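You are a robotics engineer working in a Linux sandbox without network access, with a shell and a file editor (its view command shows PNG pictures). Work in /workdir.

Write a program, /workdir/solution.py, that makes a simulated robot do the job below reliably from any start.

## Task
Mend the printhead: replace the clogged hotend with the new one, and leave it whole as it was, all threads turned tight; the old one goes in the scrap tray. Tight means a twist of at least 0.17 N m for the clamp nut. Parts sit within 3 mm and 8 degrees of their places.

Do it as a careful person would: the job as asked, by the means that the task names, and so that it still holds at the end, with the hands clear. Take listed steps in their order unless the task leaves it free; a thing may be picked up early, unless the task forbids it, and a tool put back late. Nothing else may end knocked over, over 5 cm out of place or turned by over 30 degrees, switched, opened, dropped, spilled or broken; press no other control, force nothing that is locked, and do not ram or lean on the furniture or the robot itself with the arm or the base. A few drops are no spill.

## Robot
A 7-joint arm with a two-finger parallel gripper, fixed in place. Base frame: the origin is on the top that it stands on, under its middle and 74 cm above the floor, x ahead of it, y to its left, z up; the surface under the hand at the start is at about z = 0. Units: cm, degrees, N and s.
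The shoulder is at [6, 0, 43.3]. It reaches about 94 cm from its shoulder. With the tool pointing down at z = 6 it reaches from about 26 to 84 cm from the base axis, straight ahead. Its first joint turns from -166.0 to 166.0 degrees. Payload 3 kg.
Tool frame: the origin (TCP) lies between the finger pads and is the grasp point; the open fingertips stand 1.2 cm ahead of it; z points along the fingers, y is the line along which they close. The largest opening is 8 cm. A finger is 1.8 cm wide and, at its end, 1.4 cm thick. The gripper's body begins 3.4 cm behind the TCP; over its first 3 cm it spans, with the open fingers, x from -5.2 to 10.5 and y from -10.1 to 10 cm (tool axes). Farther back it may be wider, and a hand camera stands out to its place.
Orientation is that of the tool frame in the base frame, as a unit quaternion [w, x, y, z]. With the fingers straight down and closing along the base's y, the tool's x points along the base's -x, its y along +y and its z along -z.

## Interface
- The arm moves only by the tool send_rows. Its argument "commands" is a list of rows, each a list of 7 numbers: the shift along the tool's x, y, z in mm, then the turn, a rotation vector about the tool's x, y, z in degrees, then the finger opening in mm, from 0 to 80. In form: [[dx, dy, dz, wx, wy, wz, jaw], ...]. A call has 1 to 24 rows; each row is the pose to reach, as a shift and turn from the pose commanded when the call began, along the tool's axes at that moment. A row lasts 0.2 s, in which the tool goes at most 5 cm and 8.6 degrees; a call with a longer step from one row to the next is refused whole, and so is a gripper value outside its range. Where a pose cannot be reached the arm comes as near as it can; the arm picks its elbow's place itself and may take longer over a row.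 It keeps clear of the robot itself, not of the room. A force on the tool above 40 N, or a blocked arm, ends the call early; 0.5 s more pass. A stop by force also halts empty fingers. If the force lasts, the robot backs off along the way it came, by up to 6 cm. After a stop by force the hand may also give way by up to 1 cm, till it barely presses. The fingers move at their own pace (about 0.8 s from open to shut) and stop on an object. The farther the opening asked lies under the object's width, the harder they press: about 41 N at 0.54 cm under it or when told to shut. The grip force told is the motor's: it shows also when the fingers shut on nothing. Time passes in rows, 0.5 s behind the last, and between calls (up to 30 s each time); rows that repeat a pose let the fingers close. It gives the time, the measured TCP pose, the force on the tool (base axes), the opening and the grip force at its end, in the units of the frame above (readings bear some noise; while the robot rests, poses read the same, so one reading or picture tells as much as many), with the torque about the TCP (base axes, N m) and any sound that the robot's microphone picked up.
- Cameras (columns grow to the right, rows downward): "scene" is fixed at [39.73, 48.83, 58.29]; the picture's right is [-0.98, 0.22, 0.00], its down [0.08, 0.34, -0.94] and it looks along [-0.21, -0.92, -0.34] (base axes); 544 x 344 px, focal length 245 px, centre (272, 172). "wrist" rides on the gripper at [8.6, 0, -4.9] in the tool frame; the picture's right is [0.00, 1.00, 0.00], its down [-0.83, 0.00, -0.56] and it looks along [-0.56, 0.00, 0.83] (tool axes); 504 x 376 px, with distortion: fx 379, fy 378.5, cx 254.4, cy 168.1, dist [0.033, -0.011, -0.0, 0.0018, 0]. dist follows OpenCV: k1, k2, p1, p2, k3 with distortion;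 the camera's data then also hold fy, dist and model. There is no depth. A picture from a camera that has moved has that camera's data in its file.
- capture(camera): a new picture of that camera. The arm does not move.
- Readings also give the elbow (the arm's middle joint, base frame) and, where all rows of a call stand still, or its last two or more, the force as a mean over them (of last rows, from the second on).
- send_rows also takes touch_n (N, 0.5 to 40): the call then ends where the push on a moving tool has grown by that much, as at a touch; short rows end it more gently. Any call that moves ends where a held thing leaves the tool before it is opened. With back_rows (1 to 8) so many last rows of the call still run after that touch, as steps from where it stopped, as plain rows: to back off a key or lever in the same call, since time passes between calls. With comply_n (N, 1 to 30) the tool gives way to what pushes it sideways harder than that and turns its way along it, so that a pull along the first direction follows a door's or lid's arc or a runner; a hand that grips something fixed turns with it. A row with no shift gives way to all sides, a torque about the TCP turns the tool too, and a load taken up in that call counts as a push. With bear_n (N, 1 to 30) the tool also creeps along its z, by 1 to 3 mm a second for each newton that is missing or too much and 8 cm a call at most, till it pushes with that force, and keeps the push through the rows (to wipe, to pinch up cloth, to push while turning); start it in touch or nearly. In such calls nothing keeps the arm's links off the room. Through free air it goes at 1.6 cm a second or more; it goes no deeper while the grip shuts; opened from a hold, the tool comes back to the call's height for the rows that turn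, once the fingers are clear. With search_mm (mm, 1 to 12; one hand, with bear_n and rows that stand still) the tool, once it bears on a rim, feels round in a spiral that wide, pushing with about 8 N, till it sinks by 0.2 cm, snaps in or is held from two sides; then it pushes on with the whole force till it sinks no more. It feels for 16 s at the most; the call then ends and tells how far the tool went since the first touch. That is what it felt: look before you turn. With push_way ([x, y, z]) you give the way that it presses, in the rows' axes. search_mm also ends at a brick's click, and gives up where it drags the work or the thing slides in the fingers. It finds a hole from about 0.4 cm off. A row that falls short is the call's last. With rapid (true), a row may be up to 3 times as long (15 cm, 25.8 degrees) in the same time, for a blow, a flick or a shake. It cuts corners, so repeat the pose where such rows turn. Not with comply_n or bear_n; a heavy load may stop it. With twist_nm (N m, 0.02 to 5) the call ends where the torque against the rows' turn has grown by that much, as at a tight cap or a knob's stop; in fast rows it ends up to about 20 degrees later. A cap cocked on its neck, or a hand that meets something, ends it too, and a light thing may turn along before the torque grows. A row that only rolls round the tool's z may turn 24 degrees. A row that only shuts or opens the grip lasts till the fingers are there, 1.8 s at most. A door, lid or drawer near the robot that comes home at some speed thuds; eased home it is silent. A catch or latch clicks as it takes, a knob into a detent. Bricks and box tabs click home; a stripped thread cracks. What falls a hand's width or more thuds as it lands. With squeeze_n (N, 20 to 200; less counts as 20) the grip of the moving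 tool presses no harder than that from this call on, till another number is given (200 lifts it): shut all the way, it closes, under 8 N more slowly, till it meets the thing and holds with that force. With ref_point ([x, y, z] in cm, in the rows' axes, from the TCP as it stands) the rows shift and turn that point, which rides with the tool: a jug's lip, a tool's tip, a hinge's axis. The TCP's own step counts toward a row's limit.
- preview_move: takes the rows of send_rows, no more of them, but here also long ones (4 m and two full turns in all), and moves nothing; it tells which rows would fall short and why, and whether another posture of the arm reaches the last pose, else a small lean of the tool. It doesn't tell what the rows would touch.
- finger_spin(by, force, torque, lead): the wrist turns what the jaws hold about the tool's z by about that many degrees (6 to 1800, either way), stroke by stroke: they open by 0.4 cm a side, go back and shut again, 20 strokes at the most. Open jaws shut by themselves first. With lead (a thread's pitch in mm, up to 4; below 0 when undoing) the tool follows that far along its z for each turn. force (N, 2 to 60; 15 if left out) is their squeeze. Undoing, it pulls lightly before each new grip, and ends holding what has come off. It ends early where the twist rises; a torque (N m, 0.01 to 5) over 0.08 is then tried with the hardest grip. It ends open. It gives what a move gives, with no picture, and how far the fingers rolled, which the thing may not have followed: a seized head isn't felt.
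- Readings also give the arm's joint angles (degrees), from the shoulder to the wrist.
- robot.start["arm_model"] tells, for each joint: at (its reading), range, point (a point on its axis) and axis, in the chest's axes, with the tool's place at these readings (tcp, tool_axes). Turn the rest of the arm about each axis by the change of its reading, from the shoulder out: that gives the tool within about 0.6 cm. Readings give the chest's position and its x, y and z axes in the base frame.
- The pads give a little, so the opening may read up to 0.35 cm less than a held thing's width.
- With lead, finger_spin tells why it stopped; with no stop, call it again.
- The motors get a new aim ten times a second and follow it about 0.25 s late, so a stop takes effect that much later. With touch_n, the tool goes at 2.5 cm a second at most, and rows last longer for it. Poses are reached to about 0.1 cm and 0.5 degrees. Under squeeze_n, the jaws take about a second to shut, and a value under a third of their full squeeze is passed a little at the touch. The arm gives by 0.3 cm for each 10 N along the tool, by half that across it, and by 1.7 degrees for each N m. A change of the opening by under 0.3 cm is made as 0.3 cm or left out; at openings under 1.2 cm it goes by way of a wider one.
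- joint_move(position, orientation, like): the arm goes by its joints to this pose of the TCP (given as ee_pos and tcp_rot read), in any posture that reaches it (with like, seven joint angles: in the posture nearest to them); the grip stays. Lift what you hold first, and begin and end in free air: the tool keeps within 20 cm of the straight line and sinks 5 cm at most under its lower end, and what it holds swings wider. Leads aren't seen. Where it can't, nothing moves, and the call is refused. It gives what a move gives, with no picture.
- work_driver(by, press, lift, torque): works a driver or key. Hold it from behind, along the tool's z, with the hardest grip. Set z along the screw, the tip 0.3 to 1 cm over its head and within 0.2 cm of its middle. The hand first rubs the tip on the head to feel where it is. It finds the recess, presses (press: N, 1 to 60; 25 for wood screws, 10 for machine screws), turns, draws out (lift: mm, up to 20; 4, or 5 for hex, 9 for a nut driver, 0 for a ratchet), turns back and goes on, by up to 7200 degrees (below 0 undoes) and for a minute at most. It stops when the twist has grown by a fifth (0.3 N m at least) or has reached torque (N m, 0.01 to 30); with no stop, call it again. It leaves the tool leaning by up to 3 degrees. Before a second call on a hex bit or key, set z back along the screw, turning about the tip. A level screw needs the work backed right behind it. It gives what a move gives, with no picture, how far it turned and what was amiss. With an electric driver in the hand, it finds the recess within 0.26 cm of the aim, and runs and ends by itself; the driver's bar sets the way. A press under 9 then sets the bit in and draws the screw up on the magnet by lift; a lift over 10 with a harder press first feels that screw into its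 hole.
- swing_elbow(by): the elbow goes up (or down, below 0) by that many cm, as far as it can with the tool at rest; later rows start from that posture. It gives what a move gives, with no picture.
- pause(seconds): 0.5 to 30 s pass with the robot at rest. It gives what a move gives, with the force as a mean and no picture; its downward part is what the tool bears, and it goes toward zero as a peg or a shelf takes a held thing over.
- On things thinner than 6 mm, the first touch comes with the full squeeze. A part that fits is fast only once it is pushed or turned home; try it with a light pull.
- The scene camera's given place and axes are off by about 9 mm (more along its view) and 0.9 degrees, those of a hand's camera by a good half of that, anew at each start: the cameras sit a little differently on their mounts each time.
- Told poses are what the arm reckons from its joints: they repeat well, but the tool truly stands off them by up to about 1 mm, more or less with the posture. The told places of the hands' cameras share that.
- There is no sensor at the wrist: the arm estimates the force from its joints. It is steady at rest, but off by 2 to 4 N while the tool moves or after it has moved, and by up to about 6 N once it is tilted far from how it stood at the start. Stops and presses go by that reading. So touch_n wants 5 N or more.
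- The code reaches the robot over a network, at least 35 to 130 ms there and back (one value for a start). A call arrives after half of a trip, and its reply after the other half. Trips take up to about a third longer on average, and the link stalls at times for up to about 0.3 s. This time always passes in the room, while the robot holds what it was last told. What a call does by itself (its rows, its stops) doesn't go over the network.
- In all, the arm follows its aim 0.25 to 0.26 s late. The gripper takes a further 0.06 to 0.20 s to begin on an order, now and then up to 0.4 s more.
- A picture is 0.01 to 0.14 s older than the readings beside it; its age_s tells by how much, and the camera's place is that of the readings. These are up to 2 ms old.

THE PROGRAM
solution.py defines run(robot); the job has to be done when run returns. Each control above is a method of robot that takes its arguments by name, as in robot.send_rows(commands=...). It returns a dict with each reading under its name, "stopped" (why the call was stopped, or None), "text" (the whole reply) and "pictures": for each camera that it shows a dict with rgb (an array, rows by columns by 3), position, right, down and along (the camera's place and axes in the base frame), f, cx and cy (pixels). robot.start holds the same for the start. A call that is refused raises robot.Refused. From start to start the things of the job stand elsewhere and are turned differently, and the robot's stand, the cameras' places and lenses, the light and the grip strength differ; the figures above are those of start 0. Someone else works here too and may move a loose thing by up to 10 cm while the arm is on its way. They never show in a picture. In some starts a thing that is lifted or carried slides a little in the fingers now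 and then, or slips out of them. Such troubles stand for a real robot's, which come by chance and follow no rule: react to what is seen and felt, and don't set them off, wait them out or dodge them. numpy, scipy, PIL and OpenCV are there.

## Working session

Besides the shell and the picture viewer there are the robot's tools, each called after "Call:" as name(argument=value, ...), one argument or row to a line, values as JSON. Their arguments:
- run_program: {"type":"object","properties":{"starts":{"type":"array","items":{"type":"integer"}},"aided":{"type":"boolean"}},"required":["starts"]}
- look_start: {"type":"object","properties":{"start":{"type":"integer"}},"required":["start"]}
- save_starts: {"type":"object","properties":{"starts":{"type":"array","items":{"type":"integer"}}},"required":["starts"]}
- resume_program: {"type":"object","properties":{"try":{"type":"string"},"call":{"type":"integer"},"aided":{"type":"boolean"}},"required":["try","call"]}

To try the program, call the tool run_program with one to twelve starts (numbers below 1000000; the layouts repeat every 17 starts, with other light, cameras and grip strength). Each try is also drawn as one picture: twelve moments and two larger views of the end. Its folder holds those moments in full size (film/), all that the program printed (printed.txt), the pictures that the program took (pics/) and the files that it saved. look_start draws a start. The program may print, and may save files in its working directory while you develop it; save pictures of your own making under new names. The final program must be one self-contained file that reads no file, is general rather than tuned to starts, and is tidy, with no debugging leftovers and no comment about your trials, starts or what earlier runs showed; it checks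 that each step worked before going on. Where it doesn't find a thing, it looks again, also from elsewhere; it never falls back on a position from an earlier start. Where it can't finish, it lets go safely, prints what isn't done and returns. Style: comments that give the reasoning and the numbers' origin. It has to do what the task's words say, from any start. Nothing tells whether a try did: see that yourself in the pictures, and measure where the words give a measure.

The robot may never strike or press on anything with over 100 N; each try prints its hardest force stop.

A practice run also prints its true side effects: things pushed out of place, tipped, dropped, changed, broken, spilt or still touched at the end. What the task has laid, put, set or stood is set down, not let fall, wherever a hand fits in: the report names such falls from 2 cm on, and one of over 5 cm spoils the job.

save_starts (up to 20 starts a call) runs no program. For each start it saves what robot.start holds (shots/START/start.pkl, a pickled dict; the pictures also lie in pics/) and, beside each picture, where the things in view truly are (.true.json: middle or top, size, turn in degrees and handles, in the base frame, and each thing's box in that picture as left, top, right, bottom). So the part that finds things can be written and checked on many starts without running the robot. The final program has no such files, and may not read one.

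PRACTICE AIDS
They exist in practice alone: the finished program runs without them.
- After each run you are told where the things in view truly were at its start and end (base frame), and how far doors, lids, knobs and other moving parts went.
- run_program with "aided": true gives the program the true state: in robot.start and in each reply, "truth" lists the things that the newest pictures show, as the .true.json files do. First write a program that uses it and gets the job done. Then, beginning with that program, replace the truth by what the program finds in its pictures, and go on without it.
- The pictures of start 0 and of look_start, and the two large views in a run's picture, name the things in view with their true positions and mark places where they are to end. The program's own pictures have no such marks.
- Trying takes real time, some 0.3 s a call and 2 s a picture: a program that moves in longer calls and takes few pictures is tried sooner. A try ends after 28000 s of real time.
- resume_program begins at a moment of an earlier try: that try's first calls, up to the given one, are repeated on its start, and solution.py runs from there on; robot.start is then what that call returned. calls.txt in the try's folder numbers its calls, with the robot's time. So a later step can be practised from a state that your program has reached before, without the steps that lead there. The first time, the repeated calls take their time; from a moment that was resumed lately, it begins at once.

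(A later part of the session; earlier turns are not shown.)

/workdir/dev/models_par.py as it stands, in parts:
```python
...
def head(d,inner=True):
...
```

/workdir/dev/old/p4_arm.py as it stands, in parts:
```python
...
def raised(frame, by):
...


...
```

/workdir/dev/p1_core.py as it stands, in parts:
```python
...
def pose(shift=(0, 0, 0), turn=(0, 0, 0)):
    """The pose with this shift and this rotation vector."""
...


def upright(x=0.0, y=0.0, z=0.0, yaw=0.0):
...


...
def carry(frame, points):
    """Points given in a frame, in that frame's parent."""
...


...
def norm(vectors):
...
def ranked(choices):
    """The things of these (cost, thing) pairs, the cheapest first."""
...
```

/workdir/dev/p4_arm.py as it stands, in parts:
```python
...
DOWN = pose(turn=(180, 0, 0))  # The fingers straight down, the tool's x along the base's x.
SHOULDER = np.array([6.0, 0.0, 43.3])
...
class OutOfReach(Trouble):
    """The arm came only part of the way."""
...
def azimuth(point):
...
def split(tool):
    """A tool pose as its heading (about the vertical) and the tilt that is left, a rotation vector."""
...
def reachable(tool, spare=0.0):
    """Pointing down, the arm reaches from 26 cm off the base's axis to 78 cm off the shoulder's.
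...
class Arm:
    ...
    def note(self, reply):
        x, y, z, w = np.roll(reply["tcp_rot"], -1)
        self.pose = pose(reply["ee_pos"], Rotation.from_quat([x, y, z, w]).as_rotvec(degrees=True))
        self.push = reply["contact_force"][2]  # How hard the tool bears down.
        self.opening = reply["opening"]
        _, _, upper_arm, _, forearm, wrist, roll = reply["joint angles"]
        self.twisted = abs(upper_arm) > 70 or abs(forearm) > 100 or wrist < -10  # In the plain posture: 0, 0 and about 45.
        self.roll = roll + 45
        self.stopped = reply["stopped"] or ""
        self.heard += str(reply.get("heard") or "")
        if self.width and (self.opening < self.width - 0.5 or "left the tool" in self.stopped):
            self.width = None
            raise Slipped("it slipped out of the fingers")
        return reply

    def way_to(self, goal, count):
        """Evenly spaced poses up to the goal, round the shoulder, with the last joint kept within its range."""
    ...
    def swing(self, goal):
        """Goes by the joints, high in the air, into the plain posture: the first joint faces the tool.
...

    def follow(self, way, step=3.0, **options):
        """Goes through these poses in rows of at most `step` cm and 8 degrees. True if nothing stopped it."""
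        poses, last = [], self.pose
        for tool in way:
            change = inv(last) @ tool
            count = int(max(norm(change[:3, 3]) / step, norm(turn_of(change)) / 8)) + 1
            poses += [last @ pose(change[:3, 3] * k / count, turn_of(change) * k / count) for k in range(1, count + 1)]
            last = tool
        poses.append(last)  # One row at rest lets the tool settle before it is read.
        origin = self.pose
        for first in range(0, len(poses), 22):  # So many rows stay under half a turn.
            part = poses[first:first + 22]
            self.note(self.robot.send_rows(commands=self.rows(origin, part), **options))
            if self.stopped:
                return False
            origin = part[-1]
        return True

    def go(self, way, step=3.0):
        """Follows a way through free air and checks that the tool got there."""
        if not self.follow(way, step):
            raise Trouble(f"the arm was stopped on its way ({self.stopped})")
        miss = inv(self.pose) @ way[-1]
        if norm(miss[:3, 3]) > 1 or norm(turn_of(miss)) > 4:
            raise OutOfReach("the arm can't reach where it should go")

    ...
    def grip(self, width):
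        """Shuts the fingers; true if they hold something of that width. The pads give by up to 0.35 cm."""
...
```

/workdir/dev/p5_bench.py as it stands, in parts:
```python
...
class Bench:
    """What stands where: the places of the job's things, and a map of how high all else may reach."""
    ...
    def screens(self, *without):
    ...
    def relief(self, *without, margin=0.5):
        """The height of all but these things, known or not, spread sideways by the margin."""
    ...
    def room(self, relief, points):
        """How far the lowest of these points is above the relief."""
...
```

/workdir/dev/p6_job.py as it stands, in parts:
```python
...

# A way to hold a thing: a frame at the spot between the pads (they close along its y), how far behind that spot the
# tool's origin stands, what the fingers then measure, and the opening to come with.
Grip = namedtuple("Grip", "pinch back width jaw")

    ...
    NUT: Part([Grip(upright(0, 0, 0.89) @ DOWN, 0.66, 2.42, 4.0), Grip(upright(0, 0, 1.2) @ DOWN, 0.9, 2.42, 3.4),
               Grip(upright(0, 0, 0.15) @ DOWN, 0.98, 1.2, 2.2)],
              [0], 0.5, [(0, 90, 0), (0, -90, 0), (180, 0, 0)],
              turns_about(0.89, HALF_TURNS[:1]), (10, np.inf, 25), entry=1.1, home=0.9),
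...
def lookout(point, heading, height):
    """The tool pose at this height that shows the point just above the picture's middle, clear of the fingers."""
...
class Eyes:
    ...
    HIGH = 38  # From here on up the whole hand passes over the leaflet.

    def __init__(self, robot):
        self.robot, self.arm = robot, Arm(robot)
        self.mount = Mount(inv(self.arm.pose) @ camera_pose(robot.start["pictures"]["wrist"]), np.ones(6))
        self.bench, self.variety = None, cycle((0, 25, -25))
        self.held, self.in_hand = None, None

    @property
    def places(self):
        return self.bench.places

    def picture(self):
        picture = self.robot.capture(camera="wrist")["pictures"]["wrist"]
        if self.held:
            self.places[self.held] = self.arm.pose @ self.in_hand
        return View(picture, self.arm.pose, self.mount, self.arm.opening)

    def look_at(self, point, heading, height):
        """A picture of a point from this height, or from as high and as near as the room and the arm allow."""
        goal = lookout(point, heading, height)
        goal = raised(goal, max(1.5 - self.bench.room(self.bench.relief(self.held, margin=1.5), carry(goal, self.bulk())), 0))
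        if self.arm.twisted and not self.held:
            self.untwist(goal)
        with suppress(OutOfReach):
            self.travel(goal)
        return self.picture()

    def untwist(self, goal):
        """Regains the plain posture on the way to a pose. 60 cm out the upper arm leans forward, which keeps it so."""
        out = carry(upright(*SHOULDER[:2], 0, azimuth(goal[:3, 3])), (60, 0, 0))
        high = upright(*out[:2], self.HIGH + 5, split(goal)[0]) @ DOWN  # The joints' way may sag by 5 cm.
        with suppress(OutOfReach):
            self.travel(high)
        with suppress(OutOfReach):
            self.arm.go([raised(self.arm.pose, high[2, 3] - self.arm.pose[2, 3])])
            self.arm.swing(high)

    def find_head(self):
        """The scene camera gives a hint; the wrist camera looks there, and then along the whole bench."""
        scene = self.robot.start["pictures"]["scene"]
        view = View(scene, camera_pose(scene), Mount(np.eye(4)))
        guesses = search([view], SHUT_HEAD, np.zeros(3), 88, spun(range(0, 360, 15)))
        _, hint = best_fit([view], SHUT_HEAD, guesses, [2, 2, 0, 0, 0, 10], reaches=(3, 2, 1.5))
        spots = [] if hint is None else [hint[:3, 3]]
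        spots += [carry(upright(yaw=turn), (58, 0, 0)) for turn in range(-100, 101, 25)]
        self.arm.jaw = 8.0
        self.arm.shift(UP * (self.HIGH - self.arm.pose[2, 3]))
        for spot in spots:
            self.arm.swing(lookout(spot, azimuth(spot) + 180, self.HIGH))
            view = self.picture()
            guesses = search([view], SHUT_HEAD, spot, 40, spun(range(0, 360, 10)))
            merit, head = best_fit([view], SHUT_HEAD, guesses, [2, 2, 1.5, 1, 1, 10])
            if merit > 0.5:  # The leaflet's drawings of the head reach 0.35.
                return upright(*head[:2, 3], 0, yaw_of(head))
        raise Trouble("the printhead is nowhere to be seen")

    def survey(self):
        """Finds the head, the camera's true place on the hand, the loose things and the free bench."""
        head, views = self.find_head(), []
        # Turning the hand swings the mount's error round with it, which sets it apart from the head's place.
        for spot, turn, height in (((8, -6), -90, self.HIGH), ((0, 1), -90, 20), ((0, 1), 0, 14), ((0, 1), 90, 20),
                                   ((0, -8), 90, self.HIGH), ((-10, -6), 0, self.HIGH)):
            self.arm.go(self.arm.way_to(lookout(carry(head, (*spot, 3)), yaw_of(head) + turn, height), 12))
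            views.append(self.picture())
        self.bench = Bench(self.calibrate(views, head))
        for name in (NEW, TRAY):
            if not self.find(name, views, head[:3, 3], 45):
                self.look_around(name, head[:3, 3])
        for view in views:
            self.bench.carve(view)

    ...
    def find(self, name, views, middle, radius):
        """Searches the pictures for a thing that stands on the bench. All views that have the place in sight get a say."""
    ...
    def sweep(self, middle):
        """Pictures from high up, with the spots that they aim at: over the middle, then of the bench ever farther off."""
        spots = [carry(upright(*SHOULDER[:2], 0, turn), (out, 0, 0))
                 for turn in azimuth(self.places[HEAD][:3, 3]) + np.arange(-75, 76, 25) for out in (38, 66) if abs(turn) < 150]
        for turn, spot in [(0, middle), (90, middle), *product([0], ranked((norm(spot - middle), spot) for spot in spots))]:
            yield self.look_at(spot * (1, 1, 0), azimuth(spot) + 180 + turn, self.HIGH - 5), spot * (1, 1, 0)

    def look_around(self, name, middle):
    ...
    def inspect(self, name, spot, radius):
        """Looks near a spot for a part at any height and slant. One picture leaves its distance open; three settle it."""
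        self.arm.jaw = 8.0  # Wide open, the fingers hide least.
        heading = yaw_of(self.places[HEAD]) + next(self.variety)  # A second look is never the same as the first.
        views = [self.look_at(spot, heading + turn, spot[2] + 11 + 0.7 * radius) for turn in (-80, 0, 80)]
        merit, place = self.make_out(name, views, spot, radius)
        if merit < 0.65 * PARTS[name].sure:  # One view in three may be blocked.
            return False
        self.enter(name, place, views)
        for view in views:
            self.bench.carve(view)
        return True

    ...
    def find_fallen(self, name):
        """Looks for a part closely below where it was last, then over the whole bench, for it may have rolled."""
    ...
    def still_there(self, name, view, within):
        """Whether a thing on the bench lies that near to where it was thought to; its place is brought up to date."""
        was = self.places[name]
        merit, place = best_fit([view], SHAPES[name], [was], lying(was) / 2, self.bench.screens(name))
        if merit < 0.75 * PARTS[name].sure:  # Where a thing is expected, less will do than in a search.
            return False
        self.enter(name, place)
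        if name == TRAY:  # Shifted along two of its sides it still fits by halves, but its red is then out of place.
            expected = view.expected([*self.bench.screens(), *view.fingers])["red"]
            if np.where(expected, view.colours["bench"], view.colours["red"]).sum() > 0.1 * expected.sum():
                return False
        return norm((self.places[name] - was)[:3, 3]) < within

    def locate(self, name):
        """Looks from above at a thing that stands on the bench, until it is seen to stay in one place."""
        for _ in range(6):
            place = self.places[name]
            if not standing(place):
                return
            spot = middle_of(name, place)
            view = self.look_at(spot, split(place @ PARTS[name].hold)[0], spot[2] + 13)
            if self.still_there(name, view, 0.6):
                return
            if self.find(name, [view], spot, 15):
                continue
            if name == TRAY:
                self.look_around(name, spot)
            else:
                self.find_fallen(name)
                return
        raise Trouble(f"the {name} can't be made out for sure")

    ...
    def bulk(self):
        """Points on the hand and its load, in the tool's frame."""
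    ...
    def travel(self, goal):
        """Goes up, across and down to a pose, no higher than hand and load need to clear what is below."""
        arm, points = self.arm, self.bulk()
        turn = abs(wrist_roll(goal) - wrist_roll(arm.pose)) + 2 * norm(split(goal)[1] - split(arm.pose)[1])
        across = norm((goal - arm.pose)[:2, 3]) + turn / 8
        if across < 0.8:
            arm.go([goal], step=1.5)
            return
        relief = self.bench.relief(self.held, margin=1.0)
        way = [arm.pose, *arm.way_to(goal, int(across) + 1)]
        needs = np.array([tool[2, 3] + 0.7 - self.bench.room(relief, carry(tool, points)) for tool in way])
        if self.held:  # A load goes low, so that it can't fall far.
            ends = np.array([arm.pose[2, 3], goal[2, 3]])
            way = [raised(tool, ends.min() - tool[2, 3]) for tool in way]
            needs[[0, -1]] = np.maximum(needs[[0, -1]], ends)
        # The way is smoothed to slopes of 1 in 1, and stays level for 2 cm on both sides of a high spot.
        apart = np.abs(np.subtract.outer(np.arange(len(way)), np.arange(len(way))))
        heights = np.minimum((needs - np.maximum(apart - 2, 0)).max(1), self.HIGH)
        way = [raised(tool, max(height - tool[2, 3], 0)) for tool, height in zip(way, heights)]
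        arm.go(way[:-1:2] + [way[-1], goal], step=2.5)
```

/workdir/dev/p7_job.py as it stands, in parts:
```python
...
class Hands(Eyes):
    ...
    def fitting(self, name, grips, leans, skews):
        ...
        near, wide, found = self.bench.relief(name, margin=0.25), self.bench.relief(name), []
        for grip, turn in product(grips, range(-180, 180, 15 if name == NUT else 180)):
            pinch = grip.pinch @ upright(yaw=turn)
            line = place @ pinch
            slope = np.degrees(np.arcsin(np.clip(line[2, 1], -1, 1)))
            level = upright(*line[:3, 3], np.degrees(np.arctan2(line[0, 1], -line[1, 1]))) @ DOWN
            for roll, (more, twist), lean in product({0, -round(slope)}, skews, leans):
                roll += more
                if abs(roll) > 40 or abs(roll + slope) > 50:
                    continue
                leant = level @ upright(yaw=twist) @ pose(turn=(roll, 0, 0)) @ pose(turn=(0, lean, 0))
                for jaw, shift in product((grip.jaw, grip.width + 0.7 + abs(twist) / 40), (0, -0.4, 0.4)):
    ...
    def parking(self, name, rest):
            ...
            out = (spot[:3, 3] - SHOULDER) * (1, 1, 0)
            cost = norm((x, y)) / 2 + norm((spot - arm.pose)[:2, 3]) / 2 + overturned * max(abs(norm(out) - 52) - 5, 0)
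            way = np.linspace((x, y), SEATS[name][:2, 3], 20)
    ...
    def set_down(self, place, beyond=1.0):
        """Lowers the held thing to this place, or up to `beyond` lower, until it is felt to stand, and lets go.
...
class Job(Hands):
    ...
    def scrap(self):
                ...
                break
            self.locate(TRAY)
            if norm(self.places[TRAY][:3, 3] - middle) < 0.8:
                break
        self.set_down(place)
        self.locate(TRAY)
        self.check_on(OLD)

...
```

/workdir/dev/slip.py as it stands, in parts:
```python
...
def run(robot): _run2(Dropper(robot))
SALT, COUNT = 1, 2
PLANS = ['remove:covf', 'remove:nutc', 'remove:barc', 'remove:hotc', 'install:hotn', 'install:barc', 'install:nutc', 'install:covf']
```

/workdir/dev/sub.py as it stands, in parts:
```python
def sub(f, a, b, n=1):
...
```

```bash
cd /workdir/dev; mkdir -p old4; cp p[1-7]_*.py dbg.py slip.py old4/; cat > ed.py <<'E'
from sub import sub
f='p4_arm.py'
sub(f,'''        self.twisted = abs(upper_arm) > 70 or abs(forearm) > 100 or wrist < -10  # In the plain posture: 0, 0 and about 45.
        self.roll = roll + 45
''','''        self.twist, self.roll = abs(upper_arm), roll + 45
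        self.tangled = self.twist > 85 or abs(forearm) > 100 or wrist < -25  # The plain posture has 0, 0 and about 45.
''')
sub(f,'''    def follow(self, way, step=3.0, **options):''','''    def raise_elbow(self):
        """Undoes the twist that the upper arm gathers as the hand turns, some 20 degrees a call."""
        for _ in range(4):
            if 25 < self.twist < 85:  # Beyond that, the elbow would rise on the wrong side.
                self.note(self.robot.swing_elbow(by=10))

    def follow(self, way, step=3.0, **options):''')
sub(f,'''    def go(self, way, step=3.0):
        """Follows a way through free air and checks that the tool got there."""
        if not self.follow(way, step):''','''    def go(self, way, step=3.0, **options):
        """Follows a way through free air and checks that the tool got there."""
        if not self.follow(way, step, **options):''')
f='p6_job.py'
sub(f,'''# A way to hold a thing: a frame at the spot between the pads (they close along its y), how far behind that spot the
# tool's origin stands, what the fingers then measure, and the opening to come with.
Grip = namedtuple("Grip", "pinch back width jaw")''','''# A way to hold a thing: a frame at the spot between the pads (they close along its y), how far behind that spot the
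# tool's origin stands, what the fingers then measure, the opening to come with, and how far the hand may lean.
Grip = namedtuple("Grip", "pinch back width jaw lean", defaults=[60])''')
sub(f,'''0.98, 1.2, 2.2)],
              [0], 0.5,''','''0.98, 1.2, 2.2, lean=6)],
              [0], 0.38,''')
sub(f,'''        goal = lookout(point, heading, height)
        goal = raised(goal, max(1.5 - self.bench.room(self.bench.relief(self.held, margin=1.5), carry(goal, self.bulk())), 0))
        if self.arm.twisted and not self.held:
            self.untwist(goal)
        with suppress(OutOfReach):
            self.travel(goal)
        return self.picture()

    def untwist(self, goal):
        """Regains the plain posture on the way to a pose. 60 cm out the upper arm leans forward, which keeps it so."""
        out = carry(upright(*SHOULDER[:2], 0, azimuth(goal[:3, 3])), (60, 0, 0))
        high = upright(*out[:2], self.HIGH + 5, split(goal)[0]) @ DOWN  # The joints' way may sag by 5 cm.
        with suppress(OutOfReach):
            self.travel(high)
        with suppress(OutOfReach):
            self.arm.go([raised(self.arm.pose, high[2, 3] - self.arm.pose[2, 3])])
            self.arm.swing(high)
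''','''        relief, choices = self.bench.relief(self.held, margin=1.5), []
        for aside in (0, 2, 4):  # A step away from the leaflet may spare going high over it.
            goal = lookout(point - aside * self.backward, heading, height)
            rise = max(1.5 - self.bench.room(relief, carry(goal, self.bulk())), 0)
            choices.append((rise + aside, raised(goal, rise)))
        if self.arm.tangled and not self.held:
            self.untangle()
        with suppress(OutOfReach):
            self.travel(ranked(choices)[0])
        self.arm.raise_elbow()
        return self.picture()

    def untangle(self):
        """Regains the plain posture, high over the free front of the bench. 60 cm out, the upper arm leans forward."""
        front = azimuth(self.places[HEAD][:3, 3] - 25 * self.backward)
        high = upright(*SHOULDER[:2], 0, front) @ upright(60, 0, self.HIGH + 5, 180) @ DOWN
        with suppress(OutOfReach):
            self.travel(high)
        if self.arm.pose[2, 3] > Bench.UNSEEN + 1.5:  # The joints' way may sag by 5 cm, down to the leaflet's height.
            with suppress(OutOfReach):
                self.arm.swing(high)
''')
sub(f,'''    def picture(self):
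        picture =''','''    @property
    def backward(self):
        """The way from the head to the leaflet, and on to the room's wall."""
        return self.places[HEAD][:3, 1]

    def near_wall(self, point):
        """The wall runs some 45 cm behind the head. The hand reaches 12 cm past the tool, and the wrist swings wider."""
        return (point - self.places[HEAD][:3, 3]) @ self.backward > 25

    def picture(self):
        picture =''')
sub(f,'''(58, 0, 0)) for turn in range(-100, 101, 25)]''','''(52, 0, 0)) for turn in range(-100, 101, 25)]''')
sub(f,'''height), 12))
            views.append(self.picture())''','''height), 12))
            self.arm.raise_elbow()
            views.append(self.picture())''')
sub(f,'''        for turn, spot in [(0, middle), (90, middle), *product([0], ranked((norm(spot - middle), spot) for spot in spots))]:
''','''        spots = ranked((norm(spot - middle), spot) for spot in spots if not self.near_wall(spot))
        for turn, spot in [(0, middle), (90, middle), *product([0], spots)]:
''')
sub(f,'''        self.arm.jaw = 8.0  # Wide open, the fingers hide least.
''','''        if self.near_wall(spot):
            return False
        self.arm.jaw = 8.0  # Wide open, the fingers hide least.
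''')
sub(f,'''        if name == TRAY:  # Shifted along two of its sides it still fits by halves, but its red is then out of place.
            expected = view.expected([*self.bench.screens(), *view.fingers])["red"]
            if np.where(expected, view.colours["bench"], view.colours["red"]).sum() > 0.1 * expected.sum():
                return False
''','')
sub(f,'''            if self.find(name, [view], spot, 15):
                continue
            if name == TRAY:
                self.look_around(name, spot)
            else:
                self.find_fallen(name)
                return
''','''            if not self.find(name, [view], spot, 15):
                self.find_fallen(name)
                return
''')
sub(f,'''        arm, points = self.arm, self.bulk()
        turn =''','''        if self.near_wall(goal[:3, 3]):
            raise OutOfReach("the hand would come too near the wall")
        arm, points = self.arm, self.bulk()
        turn =''')
sub(f,'''        relief = self.bench.relief(self.held, margin=1.0)
        way = [arm.pose, *arm.way_to(goal, int(across) + 1)]
        needs = np.array([tool[2, 3] + 0.7 - self.bench.room(relief, carry(tool, points)) for tool in way])
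''','''        relief, count, choices = self.bench.relief(self.held, margin=1.0), int(across) + 1, []
        direct = [arm.pose, *arm.way_to(goal, count)]
        for bow in (0, 3, 6):  # A bow away from the leaflet may spare going high over it.
            way = [pose(-min(k, count - k, bow) * self.backward) @ tool for k, tool in enumerate(direct)]
            needs = np.array([tool[2, 3] + 0.7 - self.bench.room(relief, carry(tool, points)) for tool in way])
            if not bow or all(reachable(tool) for tool in way[1:-1]):
                choices.append((needs.max() + 1.5 * bow, (way, needs)))
        way, needs = ranked(choices)[0]
''')
sub(f,'''        arm.go(way[:-1:2] + [way[-1], goal], step=2.5)''','''        wary = {"touch_n": 15} if needs.max() > Bench.UNSEEN else {}  # Over unseen ground: slowly, and only to a touch.
        arm.go(way[:-1:2] + [way[-1], goal], step=2.5, **wary)''')
f='p7_job.py'
sub(f,'''if abs(roll) > 40 or abs(roll + slope) > 50:''','''if abs(roll) > 40 or abs(roll + slope) > 50 or abs(lean) > grip.lean:''')
sub(f,'''+ overturned * max(abs(norm(out) - 52) - 5, 0)''','''+ 3 * overturned * max(abs(norm(out) - 52) - 5, 0)''')
sub(f,'''            self.locate(TRAY)
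            if norm(self.places[TRAY][:3, 3] - middle) < 0.8:
                break
        self.set_down(place)
        self.locate(TRAY)
''','''            self.look_around(TRAY, middle)
            if norm(self.places[TRAY][:3, 3] - middle) < 0.8:
                break
        self.set_down(place)
''')
E
python3 ed.py; grep -n "twisted\|untwist" p*.py dbg.py; sed -i 's/^SALT, COUNT = 1, 2/SALT, COUNT = 2, 2/' slip.py; ./mk.sh dbg.py slip.py; cat evl.py mkev.py | head -60
```

```text
from v import *
def ev(k):
    e=pickle.load(open(f'/workdir/dev/ev/{k}.pkl','rb'))
    for p in e['shots']: p['rgb']=cv2.imdecode(p['rgb'],1)
    e['views']=[View(p,p['tool'],Mount(e['mount']),p['opening']) for p in e['shots']]
    e['places']=dict(e['shots'][-1]['places']); e['key']=k
    e['local']=carry(inv(e['places'][HEAD]),e['truth']['centre'])
    return e
KEYS=sorted(f.split('/')[-1][:-4] for f in glob.glob('/workdir/dev/ev/*.pkl'))
"""mkev.py runglob...: cuts the inspect triples out of aided runs, with the truth"""
from v import *
import os
CODE={'covf':COVER,'nutc':NUT,'barc':BAR,'hotc':OLD,'hotn':NEW}
for g in sys.argv[1:]:
  for d in sorted(glob.glob('/workdir/runs/'+g)):
    r=d.split('/')[-1]
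    if not os.path.exists(d+'/shots.pkl'): continue
    S=pickle.load(open(d+'/shots.pkl','rb')); i=0; seen=[]
    while i<len(S)-2:
        tag=S[i]['name'].split('/')[-1]
        if not tag.startswith('inspect') or any(S[i+k]['name']!=S[i]['name'] for k in (1,2)): i+=1; continue
        n=CODE[tag[-4:]]; tr=[o for p in S[i:i+3] for o in (p['truth'] or []) if o['name']==n and 'centre' in o]
        if tr:
            wide=min(p['tool'][2,3] for p in S[i:i+3])>23
            key=(n,wide,tuple(np.round(np.array(tr[0]['centre'])*1).astype(int)),round(tr[0]['tilt']/10))
            if key not in seen:
                seen.append(key)
                pickle.dump(dict(run=r,i=i,name=n,wide=wide,truth=tr[0],shots=S[i:i+3],mount=S[-1]['mount']),open(f'ev/{r[:3]}_{r[9:]}_{i:03d}.pkl','wb'))
        i+=3
```

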